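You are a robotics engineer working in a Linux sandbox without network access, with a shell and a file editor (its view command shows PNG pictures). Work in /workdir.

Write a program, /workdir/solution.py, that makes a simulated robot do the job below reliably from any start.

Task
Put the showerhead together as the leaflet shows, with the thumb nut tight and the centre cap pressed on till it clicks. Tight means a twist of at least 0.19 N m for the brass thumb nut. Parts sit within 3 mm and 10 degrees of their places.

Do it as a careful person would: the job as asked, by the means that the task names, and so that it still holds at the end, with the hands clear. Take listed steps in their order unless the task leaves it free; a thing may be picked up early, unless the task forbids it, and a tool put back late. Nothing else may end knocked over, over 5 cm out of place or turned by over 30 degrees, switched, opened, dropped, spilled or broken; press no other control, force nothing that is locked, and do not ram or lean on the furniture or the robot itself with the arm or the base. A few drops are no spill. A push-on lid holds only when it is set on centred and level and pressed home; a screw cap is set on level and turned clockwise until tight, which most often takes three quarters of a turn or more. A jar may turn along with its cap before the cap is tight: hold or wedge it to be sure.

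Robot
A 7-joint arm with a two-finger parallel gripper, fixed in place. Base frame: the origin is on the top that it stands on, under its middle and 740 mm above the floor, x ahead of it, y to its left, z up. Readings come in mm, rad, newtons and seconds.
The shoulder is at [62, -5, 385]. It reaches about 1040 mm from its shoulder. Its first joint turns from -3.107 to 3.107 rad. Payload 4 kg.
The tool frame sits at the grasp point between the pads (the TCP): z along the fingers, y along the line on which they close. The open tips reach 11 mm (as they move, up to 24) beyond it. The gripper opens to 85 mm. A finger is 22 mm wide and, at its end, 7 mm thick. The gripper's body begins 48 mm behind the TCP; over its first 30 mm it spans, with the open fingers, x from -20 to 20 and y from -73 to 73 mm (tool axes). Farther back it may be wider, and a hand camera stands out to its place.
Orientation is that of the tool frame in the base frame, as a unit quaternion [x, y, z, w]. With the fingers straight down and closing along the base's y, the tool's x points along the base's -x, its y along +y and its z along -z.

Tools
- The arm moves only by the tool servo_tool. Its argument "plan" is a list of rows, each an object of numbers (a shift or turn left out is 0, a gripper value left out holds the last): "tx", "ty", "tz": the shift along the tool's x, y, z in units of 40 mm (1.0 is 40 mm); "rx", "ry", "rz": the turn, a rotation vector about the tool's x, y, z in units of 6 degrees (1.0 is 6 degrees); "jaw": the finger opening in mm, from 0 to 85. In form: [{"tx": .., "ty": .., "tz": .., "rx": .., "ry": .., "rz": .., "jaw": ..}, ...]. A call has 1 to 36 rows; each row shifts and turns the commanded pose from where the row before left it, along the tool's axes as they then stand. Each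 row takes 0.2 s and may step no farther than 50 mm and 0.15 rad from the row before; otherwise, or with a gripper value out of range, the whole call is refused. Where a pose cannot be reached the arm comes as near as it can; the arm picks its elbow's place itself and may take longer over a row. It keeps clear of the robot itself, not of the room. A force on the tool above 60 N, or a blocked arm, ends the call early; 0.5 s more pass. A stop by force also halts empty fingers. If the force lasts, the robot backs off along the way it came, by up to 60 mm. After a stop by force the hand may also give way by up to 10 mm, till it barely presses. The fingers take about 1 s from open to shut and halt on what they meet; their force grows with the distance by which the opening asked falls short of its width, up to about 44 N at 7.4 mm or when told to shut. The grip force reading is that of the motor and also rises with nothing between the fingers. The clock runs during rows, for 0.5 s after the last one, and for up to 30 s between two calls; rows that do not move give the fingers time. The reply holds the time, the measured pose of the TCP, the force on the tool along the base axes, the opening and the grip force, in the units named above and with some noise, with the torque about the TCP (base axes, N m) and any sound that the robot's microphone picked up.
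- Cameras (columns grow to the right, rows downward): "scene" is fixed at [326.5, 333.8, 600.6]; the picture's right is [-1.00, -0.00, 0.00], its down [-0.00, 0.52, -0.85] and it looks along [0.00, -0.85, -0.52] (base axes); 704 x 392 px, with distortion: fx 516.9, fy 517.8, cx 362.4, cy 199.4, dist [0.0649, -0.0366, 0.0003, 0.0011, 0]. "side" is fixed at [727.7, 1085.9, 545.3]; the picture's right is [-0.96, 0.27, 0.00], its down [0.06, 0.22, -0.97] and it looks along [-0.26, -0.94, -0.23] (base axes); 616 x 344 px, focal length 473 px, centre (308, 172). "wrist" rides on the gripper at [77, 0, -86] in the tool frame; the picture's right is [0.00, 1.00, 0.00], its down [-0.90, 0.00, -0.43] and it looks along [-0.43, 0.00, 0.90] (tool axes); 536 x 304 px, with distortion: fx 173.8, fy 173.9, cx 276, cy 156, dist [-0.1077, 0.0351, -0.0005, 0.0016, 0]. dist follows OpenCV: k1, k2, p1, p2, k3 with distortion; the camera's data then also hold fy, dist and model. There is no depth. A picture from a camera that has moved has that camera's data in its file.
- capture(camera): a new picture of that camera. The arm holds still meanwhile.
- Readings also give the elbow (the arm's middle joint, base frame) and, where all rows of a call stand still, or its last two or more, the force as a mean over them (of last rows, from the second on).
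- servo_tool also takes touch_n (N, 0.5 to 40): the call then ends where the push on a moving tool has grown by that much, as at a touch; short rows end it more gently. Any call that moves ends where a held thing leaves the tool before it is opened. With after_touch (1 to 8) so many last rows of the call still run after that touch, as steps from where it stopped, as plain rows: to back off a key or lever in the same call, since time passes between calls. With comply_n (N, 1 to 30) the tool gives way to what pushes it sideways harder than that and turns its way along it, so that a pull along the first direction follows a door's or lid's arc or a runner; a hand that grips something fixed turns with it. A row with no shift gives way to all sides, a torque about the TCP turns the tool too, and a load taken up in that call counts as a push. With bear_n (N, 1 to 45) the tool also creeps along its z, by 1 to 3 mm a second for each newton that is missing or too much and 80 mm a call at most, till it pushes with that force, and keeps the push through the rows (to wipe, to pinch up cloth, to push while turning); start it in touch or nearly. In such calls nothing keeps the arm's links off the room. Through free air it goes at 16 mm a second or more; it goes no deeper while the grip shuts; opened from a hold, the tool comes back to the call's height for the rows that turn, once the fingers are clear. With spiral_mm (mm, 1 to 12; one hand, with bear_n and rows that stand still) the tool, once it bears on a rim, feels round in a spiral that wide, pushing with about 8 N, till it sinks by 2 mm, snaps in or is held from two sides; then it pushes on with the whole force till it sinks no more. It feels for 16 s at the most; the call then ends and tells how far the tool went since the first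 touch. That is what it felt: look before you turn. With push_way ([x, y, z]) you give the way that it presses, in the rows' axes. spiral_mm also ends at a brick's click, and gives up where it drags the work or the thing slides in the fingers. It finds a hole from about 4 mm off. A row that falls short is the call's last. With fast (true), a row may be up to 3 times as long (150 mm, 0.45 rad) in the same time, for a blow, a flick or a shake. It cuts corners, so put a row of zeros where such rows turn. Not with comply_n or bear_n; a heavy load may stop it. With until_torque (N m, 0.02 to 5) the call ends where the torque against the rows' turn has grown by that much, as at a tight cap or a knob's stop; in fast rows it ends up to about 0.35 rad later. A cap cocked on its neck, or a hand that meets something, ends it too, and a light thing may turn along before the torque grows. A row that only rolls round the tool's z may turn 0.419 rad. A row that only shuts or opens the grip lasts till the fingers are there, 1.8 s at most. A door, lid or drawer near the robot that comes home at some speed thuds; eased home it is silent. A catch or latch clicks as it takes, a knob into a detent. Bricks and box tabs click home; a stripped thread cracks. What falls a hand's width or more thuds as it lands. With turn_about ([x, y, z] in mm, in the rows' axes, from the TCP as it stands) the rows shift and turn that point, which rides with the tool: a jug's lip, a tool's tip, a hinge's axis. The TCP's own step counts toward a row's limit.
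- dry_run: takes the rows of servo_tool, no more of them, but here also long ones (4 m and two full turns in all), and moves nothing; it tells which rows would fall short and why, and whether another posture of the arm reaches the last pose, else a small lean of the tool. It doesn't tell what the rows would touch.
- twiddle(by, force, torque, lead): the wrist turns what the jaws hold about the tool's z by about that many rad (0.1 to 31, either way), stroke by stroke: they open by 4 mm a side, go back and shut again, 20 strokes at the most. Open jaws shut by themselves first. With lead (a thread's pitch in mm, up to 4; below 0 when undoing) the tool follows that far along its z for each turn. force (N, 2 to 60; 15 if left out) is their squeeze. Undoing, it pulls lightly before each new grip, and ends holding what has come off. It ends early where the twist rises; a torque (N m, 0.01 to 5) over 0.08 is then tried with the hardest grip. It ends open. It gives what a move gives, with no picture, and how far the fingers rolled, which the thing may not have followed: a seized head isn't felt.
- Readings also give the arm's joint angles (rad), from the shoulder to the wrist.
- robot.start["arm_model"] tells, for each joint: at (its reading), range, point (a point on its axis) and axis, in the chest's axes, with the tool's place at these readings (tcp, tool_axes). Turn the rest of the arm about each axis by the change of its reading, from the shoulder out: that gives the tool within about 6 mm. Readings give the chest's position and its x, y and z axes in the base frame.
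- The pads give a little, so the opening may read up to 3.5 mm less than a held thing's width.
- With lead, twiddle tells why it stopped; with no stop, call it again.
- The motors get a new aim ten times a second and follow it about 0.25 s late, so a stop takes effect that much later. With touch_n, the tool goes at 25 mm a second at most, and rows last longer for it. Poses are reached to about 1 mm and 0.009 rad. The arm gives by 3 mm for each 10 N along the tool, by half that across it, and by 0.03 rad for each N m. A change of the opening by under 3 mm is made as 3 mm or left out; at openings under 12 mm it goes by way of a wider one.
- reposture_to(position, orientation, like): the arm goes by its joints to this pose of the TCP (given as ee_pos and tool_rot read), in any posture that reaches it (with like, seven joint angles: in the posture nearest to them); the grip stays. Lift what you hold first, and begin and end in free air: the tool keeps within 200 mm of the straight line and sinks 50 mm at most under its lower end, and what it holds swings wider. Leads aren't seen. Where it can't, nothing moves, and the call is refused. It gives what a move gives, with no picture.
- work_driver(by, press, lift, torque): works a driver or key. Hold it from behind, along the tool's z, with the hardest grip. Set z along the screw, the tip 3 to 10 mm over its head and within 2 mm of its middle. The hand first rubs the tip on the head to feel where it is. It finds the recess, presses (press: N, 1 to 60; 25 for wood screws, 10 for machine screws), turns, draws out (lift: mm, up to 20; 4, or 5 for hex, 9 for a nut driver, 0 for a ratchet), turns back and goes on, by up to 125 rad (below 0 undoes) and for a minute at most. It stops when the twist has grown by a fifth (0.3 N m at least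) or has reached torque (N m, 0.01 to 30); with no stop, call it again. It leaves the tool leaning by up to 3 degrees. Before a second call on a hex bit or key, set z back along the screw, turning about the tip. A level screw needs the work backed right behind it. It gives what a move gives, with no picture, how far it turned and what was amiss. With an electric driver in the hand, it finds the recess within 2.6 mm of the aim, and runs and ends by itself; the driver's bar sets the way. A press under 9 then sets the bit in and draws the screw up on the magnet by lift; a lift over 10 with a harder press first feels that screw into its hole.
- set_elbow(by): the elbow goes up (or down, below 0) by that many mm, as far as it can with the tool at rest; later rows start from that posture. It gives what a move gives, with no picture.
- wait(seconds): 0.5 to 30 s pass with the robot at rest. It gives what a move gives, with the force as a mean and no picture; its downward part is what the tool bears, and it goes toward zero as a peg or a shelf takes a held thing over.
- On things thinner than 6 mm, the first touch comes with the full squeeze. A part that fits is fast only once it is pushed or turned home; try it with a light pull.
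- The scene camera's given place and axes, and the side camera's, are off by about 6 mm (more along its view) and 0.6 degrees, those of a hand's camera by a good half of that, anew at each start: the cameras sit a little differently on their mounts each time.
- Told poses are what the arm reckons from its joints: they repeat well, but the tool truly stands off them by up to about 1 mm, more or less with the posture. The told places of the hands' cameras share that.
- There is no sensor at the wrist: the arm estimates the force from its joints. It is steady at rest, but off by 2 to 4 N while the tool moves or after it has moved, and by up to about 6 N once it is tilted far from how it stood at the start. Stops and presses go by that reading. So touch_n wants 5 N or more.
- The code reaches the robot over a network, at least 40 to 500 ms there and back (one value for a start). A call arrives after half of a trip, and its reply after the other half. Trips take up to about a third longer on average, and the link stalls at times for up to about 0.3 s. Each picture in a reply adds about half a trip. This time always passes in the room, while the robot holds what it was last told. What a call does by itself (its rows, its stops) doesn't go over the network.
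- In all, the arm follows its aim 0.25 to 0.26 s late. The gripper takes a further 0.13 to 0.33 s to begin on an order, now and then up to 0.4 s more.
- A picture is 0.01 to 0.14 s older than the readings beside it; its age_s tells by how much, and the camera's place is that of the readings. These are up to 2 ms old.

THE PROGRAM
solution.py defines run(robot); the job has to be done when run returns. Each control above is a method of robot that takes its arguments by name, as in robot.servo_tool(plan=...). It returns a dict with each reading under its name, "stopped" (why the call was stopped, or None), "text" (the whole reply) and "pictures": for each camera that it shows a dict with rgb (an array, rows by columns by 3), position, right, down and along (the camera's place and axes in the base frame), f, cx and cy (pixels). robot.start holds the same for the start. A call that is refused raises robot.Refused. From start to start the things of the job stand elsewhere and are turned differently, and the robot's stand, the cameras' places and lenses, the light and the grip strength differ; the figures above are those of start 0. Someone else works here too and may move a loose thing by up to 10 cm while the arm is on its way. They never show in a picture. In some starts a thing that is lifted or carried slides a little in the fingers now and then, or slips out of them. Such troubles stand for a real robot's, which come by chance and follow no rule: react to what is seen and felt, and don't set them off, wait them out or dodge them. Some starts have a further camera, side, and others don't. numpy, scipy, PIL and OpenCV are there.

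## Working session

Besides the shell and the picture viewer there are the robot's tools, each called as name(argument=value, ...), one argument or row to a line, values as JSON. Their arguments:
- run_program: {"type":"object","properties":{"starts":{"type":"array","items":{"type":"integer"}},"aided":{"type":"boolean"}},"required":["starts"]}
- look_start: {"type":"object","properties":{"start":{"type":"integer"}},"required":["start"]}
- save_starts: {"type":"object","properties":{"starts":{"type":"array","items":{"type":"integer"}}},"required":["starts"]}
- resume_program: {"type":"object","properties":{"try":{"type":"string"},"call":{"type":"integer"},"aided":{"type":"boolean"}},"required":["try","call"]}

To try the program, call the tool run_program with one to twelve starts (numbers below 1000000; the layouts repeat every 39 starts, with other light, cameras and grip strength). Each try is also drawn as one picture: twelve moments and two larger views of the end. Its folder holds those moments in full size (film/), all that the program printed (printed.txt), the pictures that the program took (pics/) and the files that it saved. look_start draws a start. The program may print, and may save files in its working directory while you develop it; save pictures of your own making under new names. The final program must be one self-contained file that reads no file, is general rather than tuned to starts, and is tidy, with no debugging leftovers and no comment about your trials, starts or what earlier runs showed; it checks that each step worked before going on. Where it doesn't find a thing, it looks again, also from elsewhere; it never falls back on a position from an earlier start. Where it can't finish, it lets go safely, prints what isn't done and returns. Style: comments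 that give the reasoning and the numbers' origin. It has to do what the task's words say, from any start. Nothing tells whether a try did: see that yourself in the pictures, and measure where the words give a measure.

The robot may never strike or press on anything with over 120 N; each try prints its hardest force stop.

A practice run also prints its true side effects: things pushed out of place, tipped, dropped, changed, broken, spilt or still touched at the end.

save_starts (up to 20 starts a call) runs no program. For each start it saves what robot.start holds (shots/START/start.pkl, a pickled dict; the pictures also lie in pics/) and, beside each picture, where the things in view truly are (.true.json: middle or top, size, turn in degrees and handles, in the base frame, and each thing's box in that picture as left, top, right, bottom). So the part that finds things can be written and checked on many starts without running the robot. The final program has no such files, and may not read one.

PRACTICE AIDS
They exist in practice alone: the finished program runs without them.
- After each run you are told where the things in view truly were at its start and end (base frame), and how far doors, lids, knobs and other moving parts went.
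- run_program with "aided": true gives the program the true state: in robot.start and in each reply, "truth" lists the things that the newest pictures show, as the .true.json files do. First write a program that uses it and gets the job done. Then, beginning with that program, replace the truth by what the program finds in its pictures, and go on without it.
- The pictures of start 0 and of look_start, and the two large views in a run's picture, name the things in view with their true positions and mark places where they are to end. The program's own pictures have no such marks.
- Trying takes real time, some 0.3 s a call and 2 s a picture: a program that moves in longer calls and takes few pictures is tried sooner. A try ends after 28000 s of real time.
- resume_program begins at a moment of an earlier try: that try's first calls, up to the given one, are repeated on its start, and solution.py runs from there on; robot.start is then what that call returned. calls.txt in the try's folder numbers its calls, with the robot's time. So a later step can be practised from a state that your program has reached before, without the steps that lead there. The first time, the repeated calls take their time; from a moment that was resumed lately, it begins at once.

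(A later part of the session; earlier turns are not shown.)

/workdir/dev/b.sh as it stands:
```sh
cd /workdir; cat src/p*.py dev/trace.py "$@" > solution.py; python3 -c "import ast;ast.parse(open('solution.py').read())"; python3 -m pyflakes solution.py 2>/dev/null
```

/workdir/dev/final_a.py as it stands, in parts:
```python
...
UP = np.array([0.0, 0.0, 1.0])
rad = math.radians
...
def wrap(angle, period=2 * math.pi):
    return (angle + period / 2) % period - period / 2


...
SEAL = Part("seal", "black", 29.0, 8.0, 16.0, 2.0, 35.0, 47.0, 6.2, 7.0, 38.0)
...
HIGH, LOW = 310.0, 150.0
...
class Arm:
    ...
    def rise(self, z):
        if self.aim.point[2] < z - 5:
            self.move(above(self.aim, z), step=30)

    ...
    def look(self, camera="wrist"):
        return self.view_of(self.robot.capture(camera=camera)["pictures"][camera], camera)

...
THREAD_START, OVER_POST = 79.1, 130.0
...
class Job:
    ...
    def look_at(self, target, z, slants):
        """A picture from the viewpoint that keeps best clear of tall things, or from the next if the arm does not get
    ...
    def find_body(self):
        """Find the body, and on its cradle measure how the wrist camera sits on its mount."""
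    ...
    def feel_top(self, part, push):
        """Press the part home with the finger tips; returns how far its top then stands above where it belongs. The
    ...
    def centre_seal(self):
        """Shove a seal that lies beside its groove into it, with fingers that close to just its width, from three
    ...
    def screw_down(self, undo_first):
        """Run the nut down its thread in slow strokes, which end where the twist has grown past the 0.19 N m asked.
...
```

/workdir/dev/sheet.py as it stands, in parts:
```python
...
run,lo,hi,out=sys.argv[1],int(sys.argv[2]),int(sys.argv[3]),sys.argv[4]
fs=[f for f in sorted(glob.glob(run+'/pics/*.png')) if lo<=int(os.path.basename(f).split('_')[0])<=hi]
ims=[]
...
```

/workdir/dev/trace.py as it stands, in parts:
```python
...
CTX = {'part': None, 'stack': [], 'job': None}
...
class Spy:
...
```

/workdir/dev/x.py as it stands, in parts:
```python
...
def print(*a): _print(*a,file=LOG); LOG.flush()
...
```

```bash
cd /workdir; cat > dev/x_key2.py <<'E'

# ---------------- practice: plate angle stroke by stroke
def _run(robot):
    robot.start['pictures'] = {c: robot.r.capture(camera=c)['pictures'][c] for c in ('scene', 'wrist')}
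    job = Job(robot); CTX['job'] = job; arm = job.arm
    job.origin, job.yaw = np.array([141.4, -424.3, 0.0]), rad(190)
    def truth(tag):
        t = robot.r.capture(camera='wrist').get('truth') or []
        if not any('plate' in x['name'] for x in t): t = robot.r.capture(camera='scene').get('truth') or []
        print(tag, [(x['name'][-5:], x['yaw'], x['foot_top_z'], x['tilt']) for x in t if x['name'][-3:] in ('ate', 'mat', 'nut')])
    truth('begin')
    roll = arm.roll
    def spy(angle, step=0.4, **o):
        y = arm.aim.yaw
        r = roll(angle, step, **o)
        if o: truth(f"stroke {wrap(y - arm.aim.yaw - 1.8) + 1.8:.2f} done {r} Tz {arm.reply['wrist_torque'][2]} g {arm.squeeze}")
        return r
    arm.roll = spy
    arm.look(); arm.rise(LOW)
    print(job.screw_down(False))
    truth('end')
    print(job.screw_down(False))
    truth('end')
def run(robot):
    _run(Spy(robot))
E
sh dev/b.sh dev/x_key2.py; sed -n 199,222p runs/077_start245/calls.txt | tr '\n' ';'
```

```text
199 365.9 s capture;200 367.2 s servo_tool;201 369.2 s servo_tool;202 371.2 s servo_tool;203 372.6 s servo_tool;204 374.0 s servo_tool;205 377.0 s servo_tool;206 378.0 s servo_tool;207 380.4 s servo_tool;208 382.1 s servo_tool;209 383.5 s servo_tool;210 384.5 s servo_tool;211 388.2 s servo_tool;212 390.6 s servo_tool;213 392.4 s servo_tool;214 393.4 s servo_tool;215 401.4 s servo_tool;216 403.4 s servo_tool;217 406.7 s servo_tool;218 407.7 s servo_tool;219 409.5 s servo_tool;220 410.5 s servo_tool;221 418.5 s servo_tool;222 420.3 s servo_tool;
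```

resume_program(
  try="runs/077_start245",
  call=210,
  aided=true,
)

```text
start 245: the program ran to its end; ended at 1122 s after 403 calls; force stops 0; side effects: none; picture: runs/079_start245/film.png
truly, at the start (base frame, mm): green flow limiter middle [217.0, -375.0, 10.0], turned -140.0 degrees; black seal middle [197.0, -603.0, 20.0], turned 167.0 degrees; orange rotor middle [356.0, -460.0, 5.0], turned 174.0 degrees; white spray chamber middle [-1.0, -268.0, 11.0], turned 157.0 degrees; blue nozzle mat middle [273.0, -621.0, 25.0], turned -173.0 degrees; chrome face plate middle [349.0, -638.0, 22.0], turned 152.0 degrees; brass thumb nut middle [91.0, -541.0, 5.0], turned 50.0 degrees; white centre cap middle [122.0, -329.0, 7.0], turned -68.0 degrees; leaflet middle [5.0, -732.0, 133.0], turned 143.0 degrees; oak peg board middle [273.0, -621.0, 13.0], turned 167.0 degrees
truly, at the end (base frame, mm): black seal middle [141.0, -424.0, 39.0], turned -79.0 degrees; white spray chamber middle [141.0, -424.0, 53.0], turned -138.0 degrees; blue nozzle mat middle [142.0, -424.0, 68.0], turned -170.0 degrees; chrome face plate middle [142.0, -424.0, 70.0], turned 92.0 degrees; brass thumb nut middle [142.0, -424.0, 77.0], turned 89.0 degrees; white centre cap middle [122.0, -329.0, 7.0], turned -68.0 degrees; oak peg board middle [273.0, -621.0, 13.0], turned 167.0 degrees; leaflet middle [5.0, -732.0, 133.0], turned 143.0 degrees
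71.0, [64.0, 73.0], 0), ('plate', 92.0, [68.0, 72.0], 0), ('b nut', 92.0, [72.0, 82.0], 0)]
stroke 0.31 done False Tz 0.01 g 19.9 [('e mat', -171.0, [64.0, 73.0], 0), ('plate', 92.0, [68.0, 72.0], 0), ('b nut', 92.0, [72.0, 82.0], 0)]
stroke 0.16 done False Tz 0.15 g 19.6 [('e mat', -170.0, [64.0, 73.0], 0), ('plate', 92.0, [68.0, 72.0], 0), ('b nut', 92.0, [72.0, 82.0], 0)]
stroke 0.12 done False Tz 0.03 g 19.7 [('e mat', -170.0, [64.0, 73.0], 0), ('plate', 92.0, [68.0, 72.0], 0), ('b nut', 93.0, [72.0, 82.0], 0)]
stroke 1.25 done False Tz 0.05 g 20.0 [('e mat', -170.0, [64.0, 73.0], 0), ('plate', 92.0, [68.0, 72.0], 0), ('b nut', 92.0, [72.0, 82.0], 0)]
stroke 0.22 done False Tz 0.0 g 20.1 [('e mat', -170.0, [64.0, 73.0], 0), ('plate', 92.0, [68.0, 72.0], 0), ('b nut', 92.0, [72.0, 82.0], 0)]
stroke 0.33 done False Tz -0.01 g 19.4 [('e mat', -170.0, [64.0, 73.0], 0), ('plate', 93.0, [68.0, 72.0], 0), ('b nut', 92.0, [72.0, 82.0], 0)]
stroke 1.24 done False Tz 0.26 g 20.3 [('e mat', -170.0, [64.0, 73.0], 0), ('plate', 92.0, [68.0, 72.0], 0), ('b nut', 91.0, [72.0, 82.0], 0)]
stroke 0.26 done False Tz -0.07 g 19.7 [('e mat', -170.0, [64.0, 73.0], 0), ('plate', 92.0, [68.0, 72.0], 0), ('b nut', 91.0, [72.0, 82.0], 0)]
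stroke 2.88 done False Tz -0.08 g 20.0 [('e mat', -170.0, [64.0, 73.0], 0), ('plate', 92.0, [68.0, 72.0], 0), ('b nut', 90.0, [72.0, 82.0], 0)]
stroke 0.18 done False Tz -0.05 g 20.0 [('e mat', -170.0, [64.0, 73.0], 0), ('plate', 92.0, [68.0, 72.0], 0), ('b nut', 90.0, [72.0, 82.0], 0)]
stroke 0.06 done False Tz -0.17 g 19.5 [('e mat', -170.0, [64.0, 73.0], 0), ('plate', 93.0, [68.0, 72.0], 0), ('b nut', 91.0, [72.0, 82.0], 0)]
stroke 0.14 done False Tz -0.13 g 20.1 [('e mat', -169.0, [64.0, 73.0], 0), ('plate', 93.0, [68.0, 72.0], 0), ('b nut', 91.0, [72.0, 82.0], 0)]
stroke 1.25 done False Tz 0.11 g 20.2 [('e mat', -170.0, [64.0, 73.0], 0), ('plate', 93.0, [68.0, 72.0], 0), ('b nut', 90.0, [72.0, 82.0], 0)]
stroke 3.60 done True Tz 0.18 g 19.9 [('e mat', -170.0, [64.0, 73.0], 0), ('plate', 92.0, [68.0, 72.0], 0), ('b nut', 89.0, [72.0, 82.0], 0)]
stroke 1.27 done False Tz 0.07 g 19.7 [('e mat', -170.0, [64.0, 73.0], 0), ('plate', 92.0, [68.0, 72.0], 0), ('b nut', 88.0, [72.0, 82.0], 0)]
stroke 0.23 done False Tz -0.03 g 19.8 [('e mat', -170.0, [64.0, 73.0], 0), ('plate', 92.0, [68.0, 72.0], 0), ('b nut', 88.0, [72.0, 82.0], 0)]
False
end [('e mat', -170.0, [64.0, 73.0], 0), ('plate', 92.0, [68.0, 72.0], 0), ('b nut', 89.0, [72.0, 82.0], 0)]
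```

```bash
cd /workdir; sed -E "s/\[\('e mat', /mat /; s/, \[64.0, 73.0\], 0\), \('plate',/ plate/; s/, \[68.0, 72.0\], 0\), \('b nut',/ nut/" runs/079_start245/printed.txt | cut -c1-120
```

```text
begin mat -165.0 plate 98.0 nut 124.0, [79.0, 89.0], 0)]
stroke 3.60 done True Tz 0.0 g 19.7 mat -165.0 plate 98.0 nut -79.0, [79.0, 89.0], 0)]
stroke 3.60 done True Tz -0.02 g 19.8 mat -165.0 plate 98.0 nut 74.0, [78.0, 88.0], 0)]
stroke 3.60 done True Tz -0.03 g 19.7 mat -165.0 plate 98.0 nut -135.0, [77.0, 87.0], 0)]
stroke 0.11 done False Tz 0.04 g 20.2 mat -165.0 plate 98.0 nut -141.0, [77.0, 87.0], 0)]
stroke 0.27 done False Tz 0.06 g 19.6 mat -165.0 plate 98.0 nut -157.0, [77.0, 87.0], 0)]
stroke 3.60 done True Tz 0.06 g 20.0 mat -165.0 plate 98.0 nut -2.0, [76.0, 86.0], 0)]
stroke 1.74 done False Tz 0.12 g 20.0 mat -165.0 plate 98.0 nut -101.0, [76.0, 86.0], 0)]
stroke 3.60 done True Tz 0.09 g 20.1 mat -165.0 plate 98.0 nut 52.0, [75.0, 85.0], 0)]
stroke 3.60 done True Tz 0.09 g 19.7 mat -165.0 plate 98.0 nut -154.0, [75.0, 85.0], 0)]
stroke 3.60 done True Tz 0.02 g 19.3 mat -165.0 plate 98.0 nut 1.0, [74.0, 84.0], 0)]
stroke 1.02 done False Tz 0.08 g 20.0 mat -165.0 plate 98.0 nut -57.0, [74.0, 84.0], 0)]
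stroke 2.89 done False Tz -0.04 g 19.6 mat -165.0 plate 98.0 nut 143.0, [73.0, 83.0], 0)]
stroke 0.37 done False Tz 0.04 g 19.5 mat -165.0 plate 98.0 nut 121.0, [73.0, 83.0], 0)]
stroke 3.60 done True Tz 0.06 g 19.4 mat -165.0 plate 98.0 nut -80.0, [72.0, 82.0], 0)]
stroke 2.38 done False Tz -0.03 g 20.0 mat -168.0 plate 95.0 nut 144.0, [72.0, 82.0], 0)]
stroke 0.11 done False Tz -0.06 g 19.1 mat -167.0 plate 95.0 nut 147.0, [72.0, 82.0], 0)]
stroke 0.67 done False Tz -0.04 g 19.9 mat -168.0 plate 95.0 nut 122.0, [72.0, 82.0], 0)]
stroke 3.60 done True Tz 0.15 g 19.6 mat -170.0 plate 93.0 nut 104.0, [72.0, 82.0], 0)]
stroke 0.05 done False Tz 0.01 g 19.7 mat -170.0 plate 93.0 nut 104.0, [72.0, 82.0], 0)]
stroke 0.45 done False Tz 0.2 g 20.0 mat -169.0 plate 93.0 nut 104.0, [72.0, 82.0], 0)]
stroke 3.60 done True Tz 0.1 g 19.8 mat -170.0 plate 92.0 nut 102.0, [72.0, 82.0], 0)]
stroke 0.04 done False Tz 0.0 g 19.6 mat -170.0 plate 92.0 nut 102.0, [72.0, 82.0], 0)]
stroke 0.60 done False Tz 0.01 g 19.8 mat -170.0 plate 92.0 nut 101.0, [72.0, 82.0], 0)]
stroke 1.22 done False Tz -0.05 g 20.1 mat -170.0 plate 92.0 nut 101.0, [72.0, 82.0], 0)]
True
end mat -170.0 plate 92.0 nut 101.0, [72.0, 82.0], 0)]
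stroke 3.60 done True Tz 0.03 g 19.8 mat -171.0 plate 92.0 nut 99.0, [72.0, 82.0], 0)]
stroke 1.16 done False Tz 0.08 g 19.8 mat -171.0 plate 92.0 nut 99.0, [72.0, 82.0], 0)]
stroke 0.21 done False Tz 0.09 g 19.5 mat -170.0 plate 92.0 nut 99.0, [72.0, 82.0], 0)]
stroke 1.71 done False Tz 0.06 g 19.3 mat -171.0 plate 92.0 nut 98.0, [72.0, 82.0], 0)]
stroke 3.60 done True Tz 0.01 g 19.3 mat -171.0 plate 91.0 nut 96.0, [72.0, 82.0], 0)]
stroke 0.05 done False Tz -0.15 g 19.8 mat -171.0 plate 92.0 nut 96.0, [72.0, 82.0], 0)]
stroke 0.69 done False Tz -0.12 g 20.1 mat -171.0 plate 92.0 nut 96.0, [72.0, 82.0], 0)]
stroke 0.15 done False Tz 0.06 g 20.1 mat -170.0 plate 92.0 nut 96.0, [72.0, 82.0], 0)]
stroke 1.67 done False Tz 0.06 g 19.6 mat -171.0 plate 92.0 nut 95.0, [72.0, 82.0], 0)]
stroke 0.12 done False Tz 0.06 g 20.0 mat -170.0 plate 92.0 nut 95.0, [72.0, 82.0], 0)]
stroke 0.10 done False Tz 0.12 g 19.9 mat -170.0 plate 92.0 nut 95.0, [72.0, 82.0], 0)]
stroke 0.11 done False Tz 0.2 g 20.0 mat -170.0 plate 92.0 nut 95.0, [72.0, 82.0], 0)]
stroke 0.12 done False Tz -0.01 g 20.1 mat -170.0 plate 92.0 nut 95.0, [72.0, 82.0], 0)]
stroke 3.60 done True Tz 0.05 g 20.2 mat -171.0 plate 92.0 nut 94.0, [72.0, 82.0], 0)]
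stroke 0.20 done False Tz 0.1 g 19.8 mat -171.0 plate 92.0 nut 94.0, [72.0, 82.0], 0)]
stroke 3.60 done True Tz 0.29 g 19.7 mat -171.0 plate 92.0 nut 92.0, [72.0, 82.0], 0)]
stroke 0.31 done False Tz 0.01 g 19.9 mat -171.0 plate 92.0 nut 92.0, [72.0, 82.0], 0)]
stroke 0.16 done False Tz 0.15 g 19.6 mat -170.0 plate 92.0 nut 92.0, [72.0, 82.0], 0)]
stroke 0.12 done False Tz 0.03 g 19.7 mat -170.0 plate 92.0 nut 93.0, [72.0, 82.0], 0)]
stroke 1.25 done False Tz 0.05 g 20.0 mat -170.0 plate 92.0 nut 92.0, [72.0, 82.0], 0)]
stroke 0.22 done False Tz 0.0 g 20.1 mat -170.0 plate 92.0 nut 92.0, [72.0, 82.0], 0)]
stroke 0.33 done False Tz -0.01 g 19.4 mat -170.0 plate 93.0 nut 92.0, [72.0, 82.0], 0)]
stroke 1.24 done False Tz 0.26 g 20.3 mat -170.0 plate 92.0 nut 91.0, [72.0, 82.0], 0)]
stroke 0.26 done False Tz -0.07 g 19.7 mat -170.0 plate 92.0 nut 91.0, [72.0, 82.0], 0)]
stroke 2.88 done False Tz -0.08 g 20.0 mat -170.0 plate 92.0 nut 90.0, [72.0, 82.0], 0)]
stroke 0.18 done False Tz -0.05 g 20.0 mat -170.0 plate 92.0 nut 90.0, [72.0, 82.0], 0)]
stroke 0.06 done False Tz -0.17 g 19.5 mat -170.0 plate 93.0 nut 91.0, [72.0, 82.0], 0)]
stroke 0.14 done False Tz -0.13 g 20.1 mat -169.0 plate 93.0 nut 91.0, [72.0, 82.0], 0)]
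stroke 1.25 done False Tz 0.11 g 20.2 mat -170.0 plate 93.0 nut 90.0, [72.0, 82.0], 0)]
stroke 3.60 done True Tz 0.18 g 19.9 mat -170.0 plate 92.0 nut 89.0, [72.0, 82.0], 0)]
stroke 1.27 done False Tz 0.07 g 19.7 mat -170.0 plate 92.0 nut 88.0, [72.0, 82.0], 0)]
stroke 0.23 done False Tz -0.03 g 19.8 mat -170.0 plate 92.0 nut 88.0, [72.0, 82.0], 0)]
False
end mat -170.0 plate 92.0 nut 89.0, [72.0, 82.0], 0)]
```

```bash
cd /workdir; cat src/p*.py > solution.py; md5sum solution.py dev/final_a.py
```

```text
5473c6be5d62ca1fd18e1809839b5250  solution.py
5473c6be5d62ca1fd18e1809839b5250  dev/final_a.py
```

run_program(
  starts=[248,249,250,251,252,253,254,255,256,257,258,259],
)

```text
start 248: the program ran to its end; ended at 669 s after 334 calls; force stops 0; side effects: none; picture: runs/080_start248/film.png
truly, at the start (base frame, mm): green flow limiter middle [411.0, 238.0, 10.0], turned -150.0 degrees; black seal middle [727.0, 160.0, 20.0], turned 143.0 degrees; orange rotor middle [527.0, 285.0, 5.0], turned -24.0 degrees; white spray chamber middle [613.0, -4.0, 11.0], turned -109.0 degrees; blue nozzle mat middle [789.0, 113.0, 25.0], turned 163.0 degrees; chrome face plate middle [851.0, 66.0, 22.0], turned 128.0 degrees; brass thumb nut middle [571.0, 214.0, 5.0], turned -174.0 degrees; white centre cap middle [511.0, 183.0, 7.0], turned -22.0 degrees
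truly, at the end (base frame, mm): green flow limiter middle [591.0, 87.0, 41.0], turned 47.0 degrees; black seal middle [600.0, 99.0, 39.0], turned 133.0 degrees; orange rotor middle [601.0, 100.0, 55.0], turned -29.0 degrees; white spray chamber middle [600.0, 100.0, 53.0], turned -66.0 degrees; blue nozzle mat middle [600.0, 100.0, 68.0], turned 139.0 degrees; chrome face plate middle [600.0, 100.0, 70.0], turned 141.0 degrees; brass thumb nut middle [600.0, 100.0, 77.0], turned 144.0 degrees; white centre cap middle [600.0, 100.0, 90.0], turned -35.0 degrees; oak peg board middle [789.0, 113.0, 13.0], turned 143.0 degrees; leaflet middle [529.0, -220.0, 133.0], turned 179.0 degrees
The showerhead is put together.

start 249: the program ran to its end; ended at 688 s after 332 calls; force stops 0; side effects: none; picture: runs/080_start249/film.png
truly, at the start (base frame, mm): green flow limiter middle [198.0, -359.0, 10.0], turned 112.0 degrees; black seal middle [322.0, -570.0, 20.0], turned 117.0 degrees; orange rotor middle [414.0, -415.0, 5.0], turned -1.0 degrees; white spray chamber middle [-8.0, -395.0, 11.0], turned 116.0 degrees; blue nozzle mat middle [357.0, -639.0, 25.0], turned 137.0 degrees; chrome face plate middle [392.0, -709.0, 22.0], turned 102.0 degrees; brass thumb nut middle [71.0, -349.0, 5.0], turned -143.0 degrees; white centre cap middle [159.0, -575.0, 7.0], turned 169.0 degrees; leaflet middle [-10.0, -659.0, 133.0], turned 139.0 degrees; oak peg board middle [357.0, -639.0, 13.0], turned 117.0 degrees
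truly, at the end (base frame, mm): green flow limiter middle [232.0, -462.0, 41.0], turned -34.0 degrees; black seal middle [247.0, -460.0, 39.0], turned -132.0 degrees; orange rotor middle [248.0, -460.0, 55.0], turned -22.0 degrees; white spray chamber middle [248.0, -459.0, 53.0], turned 135.0 degrees; blue nozzle mat middle [247.0, -460.0, 68.0], turned -171.0 degrees; chrome face plate middle [247.0, -460.0, 70.0], turned 100.0 degrees; brass thumb nut middle [247.0, -460.0, 77.0], turned -135.0 degrees; white centre cap middle [247.0, -460.0, 90.0], turned 163.0 degrees; oak peg board middle [357.0, -638.0, 13.0], turned 117.0 degrees; leaflet middle [-10.0, -659.0, 133.0], turned 139.0 degrees
The showerhead is put together.

start 250: the program ran to its end; ended at 581 s after 321 calls; force stops 0; side effects: none; picture: runs/080_start250/film.png
truly, at the start (base frame, mm): green flow limiter middle [470.0, -485.0, 10.0], turned -84.0 degrees; black seal middle [250.0, -551.0, 20.0], turned 140.0 degrees; orange rotor middle [431.0, -525.0, 5.0], turned -139.0 degrees; white spray chamber middle [158.0, -283.0, 11.0], turned -164.0 degrees; blue nozzle mat middle [310.0, -601.0, 25.0], turned 160.0 degrees; chrome face plate middle [370.0, -650.0, 22.0], turned 125.0 degrees; brass thumb nut middle [62.0, -290.0, 5.0], turned -121.0 degrees; white centre cap middle [239.0, -199.0, 7.0], turned 177.0 degrees; oak peg board middle [310.0, -601.0, 13.0], turned 140.0 degrees; leaflet middle [51.0, -635.0, 133.0], turned 139.0 degrees
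truly, at the end (base frame, mm): green flow limiter middle [232.0, -392.0, 41.0], turned 161.0 degrees; black seal middle [248.0, -389.0, 39.0], turned -126.0 degrees; orange rotor middle [248.0, -389.0, 55.0], turned -149.0 degrees; white spray chamber middle [248.0, -389.0, 53.0], turned 160.0 degrees; blue nozzle mat middle [248.0, -389.0, 68.0], turned -172.0 degrees; chrome face plate middle [248.0, -389.0, 70.0], turned 100.0 degrees; brass thumb nut middle [248.0, -389.0, 77.0], turned -102.0 degrees; white centre cap middle [248.0, -389.0, 90.0], turned 162.0 degrees; oak peg board middle [310.0, -601.0, 13.0], turned 140.0 degrees; leaflet middle [51.0, -635.0, 133.0], turned 139.0 degrees
The showerhead is put together.

start 251: the program ran to its end; ended at 690 s after 319 calls; force stops 0; side effects: none; picture: runs/080_start251/film.png
truly, at the start (base frame, mm): green flow limiter middle [528.0, -508.0, 10.0], turned 142.0 degrees; black seal middle [396.0, -565.0, 20.0], turned 113.0 degrees; orange rotor middle [268.0, -352.0, 5.0], turned -24.0 degrees; white spray chamber middle [33.0, -284.0, 11.0], turned 137.0 degrees; blue nozzle mat middle [426.0, -637.0, 25.0], turned 133.0 degrees; chrome face plate middle [456.0, -709.0, 22.0], turned 98.0 degrees; brass thumb nut middle [152.0, -348.0, 5.0], turned 41.0 degrees; white centre cap middle [9.0, -511.0, 7.0], turned 12.0 degrees
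truly, at the end (base frame, mm): green flow limiter middle [303.0, -463.0, 41.0], turned 22.0 degrees; black seal middle [318.0, -459.0, 39.0], turned -137.0 degrees; orange rotor middle [319.0, -460.0, 55.0], turned -59.0 degrees; white spray chamber middle [318.0, -460.0, 53.0], turned 172.0 degrees; blue nozzle mat middle [318.0, -459.0, 68.0], turned 98.0 degrees; chrome face plate middle [318.0, -460.0, 70.0], turned 98.0 degrees; brass thumb nut middle [318.0, -459.0, 77.0], turned -9.0 degrees; white centre cap middle [318.0, -459.0, 90.0], turned 46.0 degrees; oak peg board middle [426.0, -637.0, 13.0], turned 113.0 degrees; leaflet middle [186.0, -778.0, 133.0], turned 141.0 degrees
The showerhead is put together.

start 252: the program ran to its end; ended at 698 s after 393 calls; force stops 0; side effects: none; picture: runs/080_start252/film.png
truly, at the start (base frame, mm): green flow limiter middle [342.0, -446.0, 10.0], turned 2.0 degrees; black seal middle [166.0, -660.0, 20.0], turned 145.0 degrees; orange rotor middle [275.0, -500.0, 5.0], turned 61.0 degrees; white spray chamber middle [125.0, -391.0, 11.0], turned -141.0 degrees; blue nozzle mat middle [229.0, -704.0, 25.0], turned 165.0 degrees; chrome face plate middle [293.0, -749.0, 22.0], turned 130.0 degrees; brass thumb nut middle [117.0, -296.0, 5.0], turned 122.0 degrees; white centre cap middle [-20.0, -451.0, 7.0], turned 171.0 degrees; oak peg board middle [229.0, -704.0, 13.0], turned 145.0 degrees
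truly, at the end (base frame, mm): green flow limiter middle [162.0, -533.0, 41.0], turned -107.0 degrees; black seal middle [177.0, -531.0, 39.0], turned 160.0 degrees; orange rotor middle [177.0, -531.0, 55.0], turned -4.0 degrees; white spray chamber middle [177.0, -531.0, 53.0], turned -152.0 degrees; blue nozzle mat middle [177.0, -530.0, 68.0], turned -174.0 degrees; chrome face plate middle [177.0, -530.0, 70.0], turned 97.0 degrees; brass thumb nut middle [177.0, -530.0, 77.0], turned 85.0 degrees; white centre cap middle [177.0, -530.0, 90.0], turned -109.0 degrees; oak peg board middle [229.0, -705.0, 13.0], turned 145.0 degrees; leaflet middle [69.0, -857.0, 133.0], turned 146.0 degrees
The showerhead is put together.

start 253: the program ran to its end; ended at 590 s after 325 calls; force stops 0; side effects: none; picture: runs/080_start253/film.png
truly, at the start (base frame, mm): green flow limiter middle [544.0, -431.0, 10.0], turned 114.0 degrees; black seal middle [265.0, -551.0, 20.0], turned 165.0 degrees; orange rotor middle [560.0, -612.0, 5.0], turned 64.0 degrees; white spray chamber middle [333.0, -243.0, 11.0], turned 19.0 degrees; blue nozzle mat middle [340.0, -571.0, 25.0], turned -175.0 degrees; chrome face plate middle [416.0, -591.0, 22.0], turned 150.0 degrees; brass thumb nut middle [211.0, -256.0, 5.0], turned 81.0 degrees; white centre cap middle [243.0, -442.0, 7.0], turned -173.0 degrees; leaflet middle [6.0, -579.0, 133.0], turned 125.0 degrees; oak peg board middle [340.0, -571.0, 13.0], turned 165.0 degrees
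truly, at the end (base frame, mm): black seal middle [283.0, -354.0, 39.0], turned -115.0 degrees; orange rotor middle [283.0, -354.0, 55.0], turned 53.0 degrees; white spray chamber middle [283.0, -354.0, 53.0], turned 3.0 degrees; blue nozzle mat middle [283.0, -353.0, 68.0], turned -171.0 degrees; chrome face plate middle [283.0, -354.0, 70.0], turned -172.0 degrees; brass thumb nut middle [283.0, -353.0, 77.0], turned 21.0 degrees; white centre cap middle [283.0, -353.0, 90.0], turned -165.0 degrees; oak peg board middle [340.0, -571.0, 13.0], turned 165.0 degrees; leaflet middle [6.0, -579.0, 133.0], turned 125.0 degrees
The showerhead is put together.

start 254: the program ran to its end; ended at 659 s after 330 calls; force stops 5, the hardest at 60 N; side effects: none; picture: runs/080_start254/film.png
truly, at the start (base frame, mm): green flow limiter middle [345.0, -421.0, 10.0], turned 96.0 degrees; black seal middle [214.0, -580.0, 20.0], turned 120.0 degrees; orange rotor middle [107.0, -539.0, 5.0], turned -95.0 degrees; white spray chamber middle [88.0, -333.0, 11.0], turned -102.0 degrees; blue nozzle mat middle [253.0, -647.0, 25.0], turned 140.0 degrees; chrome face plate middle [293.0, -715.0, 22.0], turned 105.0 degrees; brass thumb nut middle [271.0, -309.0, 5.0], turned 37.0 degrees; white centre cap middle [-4.0, -247.0, 7.0], turned 69.0 degrees
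truly, at the end (base frame, mm): green flow limiter middle [197.0, -426.0, 41.0], turned -19.0 degrees; black seal middle [220.0, -436.0, 45.0], turned -116.0 degrees; orange rotor middle [107.0, -539.0, 5.0], turned -95.0 degrees; white spray chamber middle [88.0, -333.0, 11.0], turned -102.0 degrees; blue nozzle mat middle [253.0, -648.0, 25.0], turned 140.0 degrees; chrome face plate middle [293.0, -715.0, 22.0], turned 105.0 degrees; brass thumb nut middle [271.0, -309.0, 5.0], turned 37.0 degrees; white centre cap middle [-4.0, -247.0, 7.0], turned 69.0 degrees; oak peg board middle [253.0, -648.0, 13.0], turned 120.0 degrees; leaflet middle [-15.0, -718.0, 133.0], turned 142.0 degrees
Stopped: the seal could not be fitted. Not fitted: seal, rotor, spray chamber, nozzle mat, face plate, thumb nut, centre cap.

start 255: the program ran to its end; ended at 758 s after 343 calls; force stops 10, the hardest at 60 N; side effects: none; picture: runs/080_start255/film.png
truly, at the start (base frame, mm): green flow limiter middle [553.0, 26.0, 10.0], turned 73.0 degrees; black seal middle [571.0, -82.0, 20.0], turned -170.0 degrees; orange rotor middle [504.0, -256.0, 5.0], turned 64.0 degrees; white spray chamber middle [223.0, -127.0, 11.0], turned -177.0 degrees; blue nozzle mat middle [647.0, -69.0, 25.0], turned -150.0 degrees; chrome face plate middle [724.0, -55.0, 22.0], turned 175.0 degrees; brass thumb nut middle [205.0, -230.0, 5.0], turned 116.0 degrees; white centre cap middle [369.0, -18.0, 7.0], turned 160.0 degrees; oak peg board middle [647.0, -69.0, 13.0], turned -170.0 degrees
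truly, at the end (base frame, mm): green flow limiter middle [441.0, -113.0, 41.0], turned -52.0 degrees; black seal middle [437.0, -99.0, 42.0], turned -157.0 degrees; orange rotor middle [504.0, -256.0, 5.0], turned 64.0 degrees; white spray chamber middle [223.0, -127.0, 11.0], turned -177.0 degrees; blue nozzle mat middle [647.0, -69.0, 25.0], turned -150.0 degrees; chrome face plate middle [724.0, -55.0, 22.0], turned 175.0 degrees; brass thumb nut middle [205.0, -230.0, 5.0], turned 116.0 degrees; white centre cap middle [369.0, -18.0, 7.0], turned 160.0 degrees; oak peg board middle [647.0, -69.0, 13.0], turned -170.0 degrees; leaflet middle [506.0, -432.0, 133.0], turned -175.0 degrees
Stopped: the seal could not be fitted. Not fitted: seal, rotor, spray chamber, nozzle mat, face plate, thumb nut, centre cap.
The hand could not be withdrawn: the arm was stopped (stopped in row 3: the held thing left the tool; the commanded pose is now the measured one).

start 256: the program ran to its end; ended at 664 s after 357 calls; force stops 0; side effects: none; picture: runs/080_start256/film.png
truly, at the start (base frame, mm): green flow limiter middle [139.0, -577.0, 10.0], turned 124.0 degrees; black seal middle [162.0, -667.0, 20.0], turned 136.0 degrees; orange rotor middle [149.0, -362.0, 5.0], turned -142.0 degrees; white spray chamber middle [-43.0, -402.0, 11.0], turned 63.0 degrees; blue nozzle mat middle [219.0, -721.0, 25.0], turned 156.0 degrees; chrome face plate middle [275.0, -775.0, 22.0], turned 121.0 degrees; brass thumb nut middle [32.0, -377.0, 5.0], turned 31.0 degrees; white centre cap middle [33.0, -308.0, 7.0], turned 14.0 degrees; leaflet middle [-109.0, -699.0, 133.0], turned 126.0 degrees
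truly, at the end (base frame, mm): green flow limiter middle [162.0, -463.0, 41.0], turned 113.0 degrees; black seal middle [177.0, -459.0, 39.0], turned -120.0 degrees; orange rotor middle [177.0, -460.0, 55.0], turned 174.0 degrees; white spray chamber middle [177.0, -460.0, 53.0], turned 96.0 degrees; blue nozzle mat middle [177.0, -460.0, 68.0], turned -177.0 degrees; chrome face plate middle [177.0, -460.0, 70.0], turned 93.0 degrees; brass thumb nut middle [177.0, -460.0, 77.0], turned 55.0 degrees; white centre cap middle [177.0, -460.0, 90.0], turned 31.0 degrees; oak peg board middle [219.0, -721.0, 13.0], turned 136.0 degrees; leaflet middle [-109.0, -699.0, 133.0], turned 126.0 degrees
The showerhead is put together.

start 257: the program ran to its end; ended at 715 s after 378 calls; force stops 0; side effects: none; picture: runs/080_start257/film.png
truly, at the start (base frame, mm): green flow limiter middle [301.0, -552.0, 10.0], turned -47.0 degrees; black seal middle [391.0, -587.0, 20.0], turned 150.0 degrees; orange rotor middle [349.0, -277.0, 5.0], turned 45.0 degrees; white spray chamber middle [190.0, -222.0, 11.0], turned -159.0 degrees; blue nozzle mat middle [459.0, -625.0, 25.0], turned 170.0 degrees; chrome face plate middle [526.0, -664.0, 22.0], turned 135.0 degrees; brass thumb nut middle [230.0, -289.0, 5.0], turned 107.0 degrees; white centre cap middle [177.0, -311.0, 7.0], turned -29.0 degrees; leaflet middle [86.0, -619.0, 133.0], turned 147.0 degrees
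truly, at the end (base frame, mm): green flow limiter middle [338.0, -427.0, 41.0], turned 150.0 degrees; black seal middle [353.0, -424.0, 39.0], turned 141.0 degrees; orange rotor middle [354.0, -424.0, 55.0], turned 35.0 degrees; white spray chamber middle [354.0, -425.0, 53.0], turned -155.0 degrees; blue nozzle mat middle [354.0, -424.0, 68.0], turned -169.0 degrees; chrome face plate middle [353.0, -424.0, 70.0], turned 99.0 degrees; brass thumb nut middle [354.0, -424.0, 77.0], turned 61.0 degrees; white centre cap middle [354.0, -424.0, 90.0], turned -168.0 degrees; oak peg board middle [457.0, -625.0, 13.0], turned 151.0 degrees; leaflet middle [86.0, -619.0, 133.0], turned 147.0 degrees
The showerhead is put together.

start 258: the program ran to its end; ended at 628 s after 350 calls; force stops 0; side effects: none; picture: runs/080_start258/film.png
truly, at the start (base frame, mm): green flow limiter middle [274.0, 441.0, 10.0], turned 43.0 degrees; black seal middle [400.0, 422.0, 20.0], turned -92.0 degrees; orange rotor middle [355.0, 739.0, 5.0], turned 118.0 degrees; white spray chamber middle [265.0, 157.0, 11.0], turned 78.0 degrees; blue nozzle mat middle [403.0, 500.0, 25.0], turned -72.0 degrees; chrome face plate middle [405.0, 578.0, 22.0], turned -107.0 degrees; brass thumb nut middle [204.0, 440.0, 5.0], turned -126.0 degrees; white centre cap middle [152.0, 380.0, 7.0], turned -89.0 degrees; leaflet middle [573.0, 310.0, 133.0], turned -86.0 degrees; oak peg board middle [403.0, 500.0, 13.0], turned -92.0 degrees
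truly, at the end (base frame, mm): black seal middle [250.0, 350.0, 39.0], turned -62.0 degrees; orange rotor middle [250.0, 350.0, 55.0], turned 108.0 degrees; white spray chamber middle [250.0, 350.0, 53.0], turned 36.0 degrees; blue nozzle mat middle [250.0, 350.0, 68.0], turned -40.0 degrees; chrome face plate middle [250.0, 350.0, 70.0], turned -132.0 degrees; brass thumb nut middle [250.0, 350.0, 77.0], turned -171.0 degrees; white centre cap middle [250.0, 350.0, 90.0], turned -155.0 degrees; oak peg board middle [403.0, 500.0, 13.0], turned -92.0 degrees; leaflet middle [573.0, 310.0, 133.0], turned -86.0 degrees
The showerhead is put together.

start 259: the program ran to its end; ended at 1004 s after 591 calls; force stops 1, the hardest at 60 N; side effects: none; picture: runs/080_start259/film.png
truly, at the start (base frame, mm): green flow limiter middle [277.0, -797.0, 10.0], turned -149.0 degrees; black seal middle [297.0, -614.0, 20.0], turned 143.0 degrees; orange rotor middle [351.0, -394.0, 5.0], turned 178.0 degrees; white spray chamber middle [198.0, -321.0, 11.0], turned -46.0 degrees; blue nozzle mat middle [359.0, -661.0, 25.0], turned 163.0 degrees; chrome face plate middle [421.0, -709.0, 22.0], turned 128.0 degrees; brass thumb nut middle [43.0, -427.0, 5.0], turned -56.0 degrees; white centre cap middle [-20.0, -439.0, 7.0], turned -150.0 degrees; leaflet middle [-1.0, -759.0, 133.0], turned 125.0 degrees
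truly, at the end (base frame, mm): black seal middle [212.0, -495.0, 39.0], turned 60.0 degrees; orange rotor middle [213.0, -495.0, 55.0], turned 146.0 degrees; white spray chamber middle [212.0, -494.0, 53.0], turned -68.0 degrees; blue nozzle mat middle [212.0, -495.0, 68.0], turned -172.0 degrees; chrome face plate middle [212.0, -495.0, 70.0], turned 98.0 degrees; brass thumb nut middle [212.0, -495.0, 77.0], turned 130.0 degrees; white centre cap middle [212.0, -495.0, 90.0], turned -120.0 degrees; oak peg board middle [360.0, -662.0, 13.0], turned 143.0 degrees; leaflet middle [-1.0, -759.0, 133.0], turned 125.0 degrees
The showerhead is put together.
```

```bash
cd /workdir; for s in 254 255 259; do d=runs/080_start$s; echo $s: $(grep capture $d/calls.txt | awk '{printf "%s ",$1}'); echo pics: $(ls $d/pics | grep png | cut -c1-3 | tr '\n' ' '); done; cat > dev/sheet2.py <<'E'
import sys,glob,cv2,numpy as np,os
run,lo,hi,out=sys.argv[1],int(sys.argv[2]),int(sys.argv[3]),sys.argv[4]
W=int(sys.argv[5]) if len(sys.argv)>5 else 6
calls=[l.split()[0] for l in open(run+'/calls.txt') if 'capture' in l]
fs=[f for f in sorted(glob.glob(run+'/pics/*.png')) if not os.path.basename(f).startswith('000')]
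ims=[]
for c,f in zip(calls,fs):
    if not lo<=int(c)<=hi: continue
    im=cv2.imread(f)
    if im.shape[1]==536: im=im[0:200,146:406]
    im=cv2.resize(im,(260,200)); cv2.putText(im,c,(4,16),0,0.5,(0,255,255),1); ims.append(im)
while len(ims)%W: ims.append(np.zeros_like(ims[0]))
cv2.imwrite(out,np.vstack([np.hstack(ims[i:i+W]) for i in range(0,len(ims),W)]))
E
python3 dev/sheet2.py runs/080_start254 40 400 dev/s254.png; python3 dev/sheet2.py runs/080_start255 40 400 dev/s255.png
```

```text
254: 2 4 6 8 10 12 14 17 19 21 24 41 43 45 48 76 92 102 118 125 141 199 242 250 260 267 274 318 325
pics: 000 000 000 003 005 008 010 012 015 017 021 023 026 029 052 054 057 060 097 117 129 148 156 174 238 285 293 304 311 319 365 373
255: 2 4 6 8 10 12 14 17 19 21 24 41 43 45 48 68 70 72 74 77 138 156 163 179 231 247 263 279 287 330 339
pics: 000 000 000 003 005 008 010 013 015 018 022 024 027 030 053 055 058 062 088 090 092 094 098 169 190 198 216 273 291 308 326 334 380 389
259: 2 4 6 8 10 12 14 17 19 23 26 44 46 48 51 109 111 131 149 167 169 171 174 195 197 199 202 219 221 223 226 230 232 235 252 254 256 259 276 278 280 283 300 302 304 307 318 320 336 338 340 343 361 363 365 381 383 385 402 405 407 410 567 569 571 574
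pics: 000 000 000 003 005 008 010 012 015 017 021 023 028 031 054 056 059 062 133 135 158 178 199 201 203 206 229 231 233 237 255 257 259 263 267 269 272 290 292 294 298 316 318 320 323 341 343 345 349 360 362 379 381 383 386 406 408 410 427 429 431 448 452 454 457 621 623 625 628
```

View /workdir/dev/s254.png

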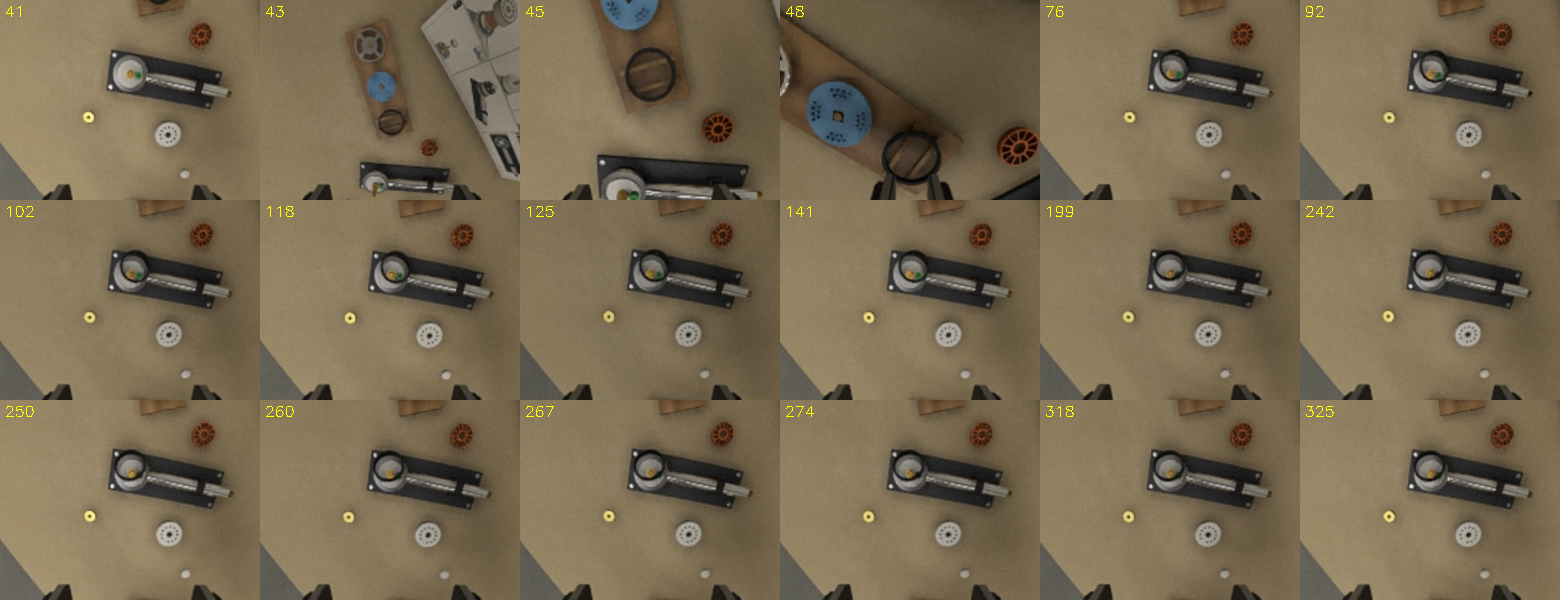

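View /workdir/dev/s255.png

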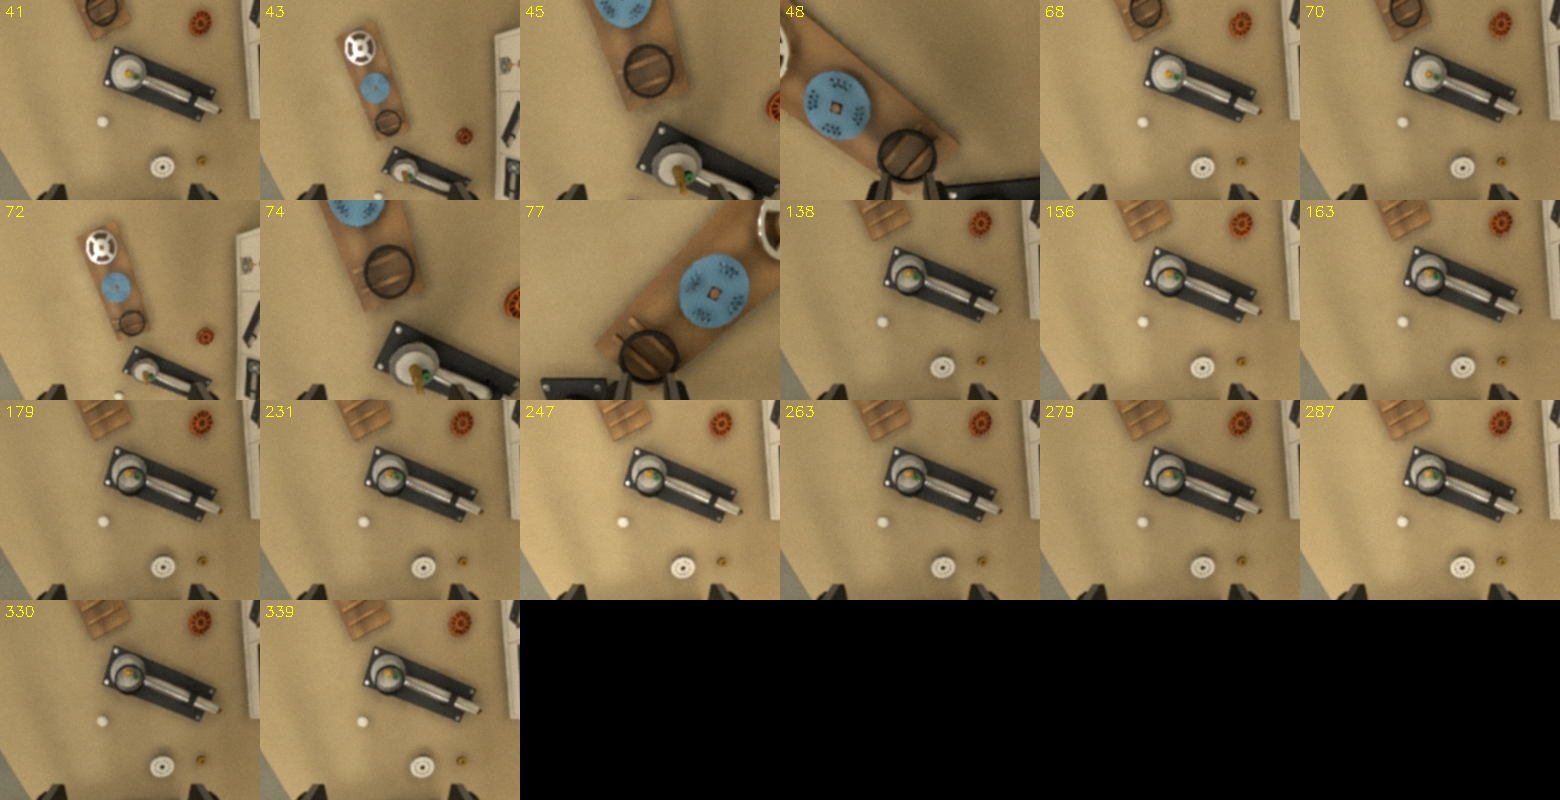

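```bash
cd /workdir; cat > dev/x_s2.py <<'E'

# ---------------- practice: seal beside its groove
def _run(robot):
    robot.start['pictures'] = {c: robot.r.capture(camera=c)['pictures'][c] for c in ('scene', 'wrist')}
    job = Job(robot); CTX['job'] = job; CTX['part'] = SEAL; arm = job.arm; job.arm.rise(LOW); job.find_body()
    def see():
        job.look_at(job.origin + 40 * UP, OVER_POST, (-20, 3))
    see()
    try:
        print(job.feel_top(SEAL, 10.0)); see()
        job.centre_seal(); see()
        print(job.feel_top(SEAL, 18.0)); see()
    except Trouble as e: print('TROUBLE', e); arm.rise(LOW); see()
E
sh dev/b.sh dev/x_s2.py; sed -n 49,76p runs/080_start254/calls.txt | awk '{printf "%s:%s ",$1,$2}'; echo;  sed -n 78,140p runs/080_start255/calls.txt | awk '{printf "%s:%s ",$1,$2}'
```

```text
49:80.6 50:82.3 51:88.3 52:89.5 53:90.7 54:94.7 55:95.4 56:99.6 57:100.4 58:102.0 59:103.2 60:104.1 61:106.1 62:110.4 63:111.6 64:114.8 65:119.4 66:120.5 67:123.7 68:128.1 69:129.2 70:132.4 71:137.2 72:138.4 73:139.1 74:141.1 75:142.6 76:142.7 
78:145.8 79:147.7 80:149.5 81:150.9 82:152.3 83:153.9 84:154.9 85:159.1 86:160.1 87:161.1 88:162.8 89:163.8 90:165.6 91:167.0 92:168.1 93:170.3 94:175.0 95:176.4 96:179.8 97:184.2 98:185.6 99:188.6 100:193.4 101:194.4 102:196.2 103:197.1 104:199.1 105:200.1 106:201.9 107:203.7 108:205.1 109:207.7 110:212.5 111:213.4 112:215.2 113:216.2 114:218.0 115:219.0 116:220.8 117:224.0 118:225.5 119:229.7 120:234.4 121:235.4 122:237.2 123:238.2 124:239.8 125:240.8 126:242.6 127:244.4 128:245.8 129:248.7 130:254.3 131:255.5 132:256.8 133:258.0 134:259.1 135:260.4 136:262.6 137:265.1 138:265.4 139:268.3 140:273.2 
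```

resume_program(
  try="runs/080_start254",
  call=76,
  aided=true,
)

```text
start 254: the program ran to its end; ended at 261 s after 73 calls; force stops 0; side effects: none; picture: runs/081_start254/film.png
truly, at the start (base frame, mm): green flow limiter middle [345.0, -421.0, 10.0], turned 96.0 degrees; black seal middle [214.0, -580.0, 20.0], turned 120.0 degrees; orange rotor middle [107.0, -539.0, 5.0], turned -95.0 degrees; white spray chamber middle [88.0, -333.0, 11.0], turned -102.0 degrees; blue nozzle mat middle [253.0, -647.0, 25.0], turned 140.0 degrees; chrome face plate middle [293.0, -715.0, 22.0], turned 105.0 degrees; brass thumb nut middle [271.0, -309.0, 5.0], turned 37.0 degrees; white centre cap middle [-4.0, -247.0, 7.0], turned 69.0 degrees
truly, at the end (base frame, mm): green flow limiter middle [197.0, -427.0, 41.0], turned -21.0 degrees; black seal middle [209.0, -440.0, 41.0], turned -128.0 degrees; orange rotor middle [107.0, -539.0, 5.0], turned -95.0 degrees; white spray chamber middle [88.0, -333.0, 11.0], turned -102.0 degrees; blue nozzle mat middle [253.0, -648.0, 25.0], turned 140.0 degrees; chrome face plate middle [293.0, -715.0, 22.0], turned 105.0 degrees; brass thumb nut middle [271.0, -309.0, 5.0], turned 37.0 degrees; white centre cap middle [-4.0, -247.0, 7.0], turned 69.0 degrees; oak peg board middle [253.0, -648.0, 13.0], turned 120.0 degrees; leaflet middle [-15.0, -718.0, 133.0], turned 142.0 degrees
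-4.37176848863696
1.1657610389200244
```

resume_program(
  try="runs/080_start255",
  call=138,
  aided=true,
)

```text
start 255: the program crashed; ended at 387 s after 62 calls; force stops 5, the hardest at 60 N; side effects: none; picture: runs/082_start255/film.png
truly, at the start (base frame, mm): green flow limiter middle [553.0, 26.0, 10.0], turned 73.0 degrees; black seal middle [571.0, -82.0, 20.0], turned -170.0 degrees; orange rotor middle [504.0, -256.0, 5.0], turned 64.0 degrees; white spray chamber middle [223.0, -127.0, 11.0], turned -177.0 degrees; blue nozzle mat middle [647.0, -69.0, 25.0], turned -150.0 degrees; chrome face plate middle [724.0, -55.0, 22.0], turned 175.0 degrees; brass thumb nut middle [205.0, -230.0, 5.0], turned 116.0 degrees; white centre cap middle [369.0, -18.0, 7.0], turned 160.0 degrees; oak peg board middle [647.0, -69.0, 13.0], turned -170.0 degrees
truly, at the end (base frame, mm): green flow limiter middle [441.0, -113.0, 41.0], turned -52.0 degrees; black seal middle [436.0, -99.0, 41.0], turned -163.0 degrees; orange rotor middle [504.0, -256.0, 5.0], turned 64.0 degrees; white spray chamber middle [223.0, -127.0, 11.0], turned -177.0 degrees; blue nozzle mat middle [647.0, -69.0, 25.0], turned -150.0 degrees; chrome face plate middle [724.0, -55.0, 22.0], turned 175.0 degrees; brass thumb nut middle [205.0, -230.0, 5.0], turned 116.0 degrees; white centre cap middle [369.0, -18.0, 7.0], turned 160.0 degrees; oak peg board middle [647.0, -69.0, 13.0], turned -170.0 degrees; leaflet middle [506.0, -432.0, 133.0], turned -175.0 degrees
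-3.8386070054265886
TROUBLE the arm was stopped (stopped in row 3: the force on the tool passed its limit at 60 N (the readings are from after the stop); the commanded pose is now the measured one)
Traceback (most recent call last):
  File "solution.py", line 1647, in _run
    print(job.feel_top(SEAL, 18.0)); see()
          ~~~~~~~~~~~~^^^^^^^^^^^^
  File "solution.py", line 1590, in g
    r = f(*a, **k)
  File "solution.py", line 1464, in feel_top
    arm.rise(OVER_POST + 5)
    ~~~~~~~~^^^^^^^^^^^^^^^
  File "solution.py", line 742, in rise
    self.move(above(self.aim, z), step=30)
    ~~~~~~~~~^^^^^^^^^^^^^^^^^^^^^^^^^^^^^
  File "solution.py", line 729, in move
    raise Miss(f"the arm was stopped ({self.reply['stopped']})")
<run_path>.Miss: the arm was stopped (stopped in row 3: the force on the tool passed its limit at 60 N (the readings are from after the stop); the commanded pose is now the measured one)

During handling of the above exception, another exception occurred:

Traceback (most recent call last):
  File "solution.py", line 1629, in run
    spy = Spy(robot); _run(spy)
                      ~~~~^^^^^
  File "solution.py", line 1648, in _run
    except Trouble as e: print('TROUBLE', e); arm.rise(LOW); see()
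                                              ~~~~~~~~^^^^^
  File "solution.py", line 742, in rise
    self.move(above(self.aim, z), step=30)
    ~~~~~~~~~^^^^^^^^^^^^^^^^^^^^^^^^^^^^^
  File "solution.py", line 729, in move
    raise Miss(f"the arm was stopped ({self.reply['stopped']})")
<run_path>.Miss: the arm was stopped (stopped in row 3: the held thing left the tool; the commanded pose is now the measured one)
```

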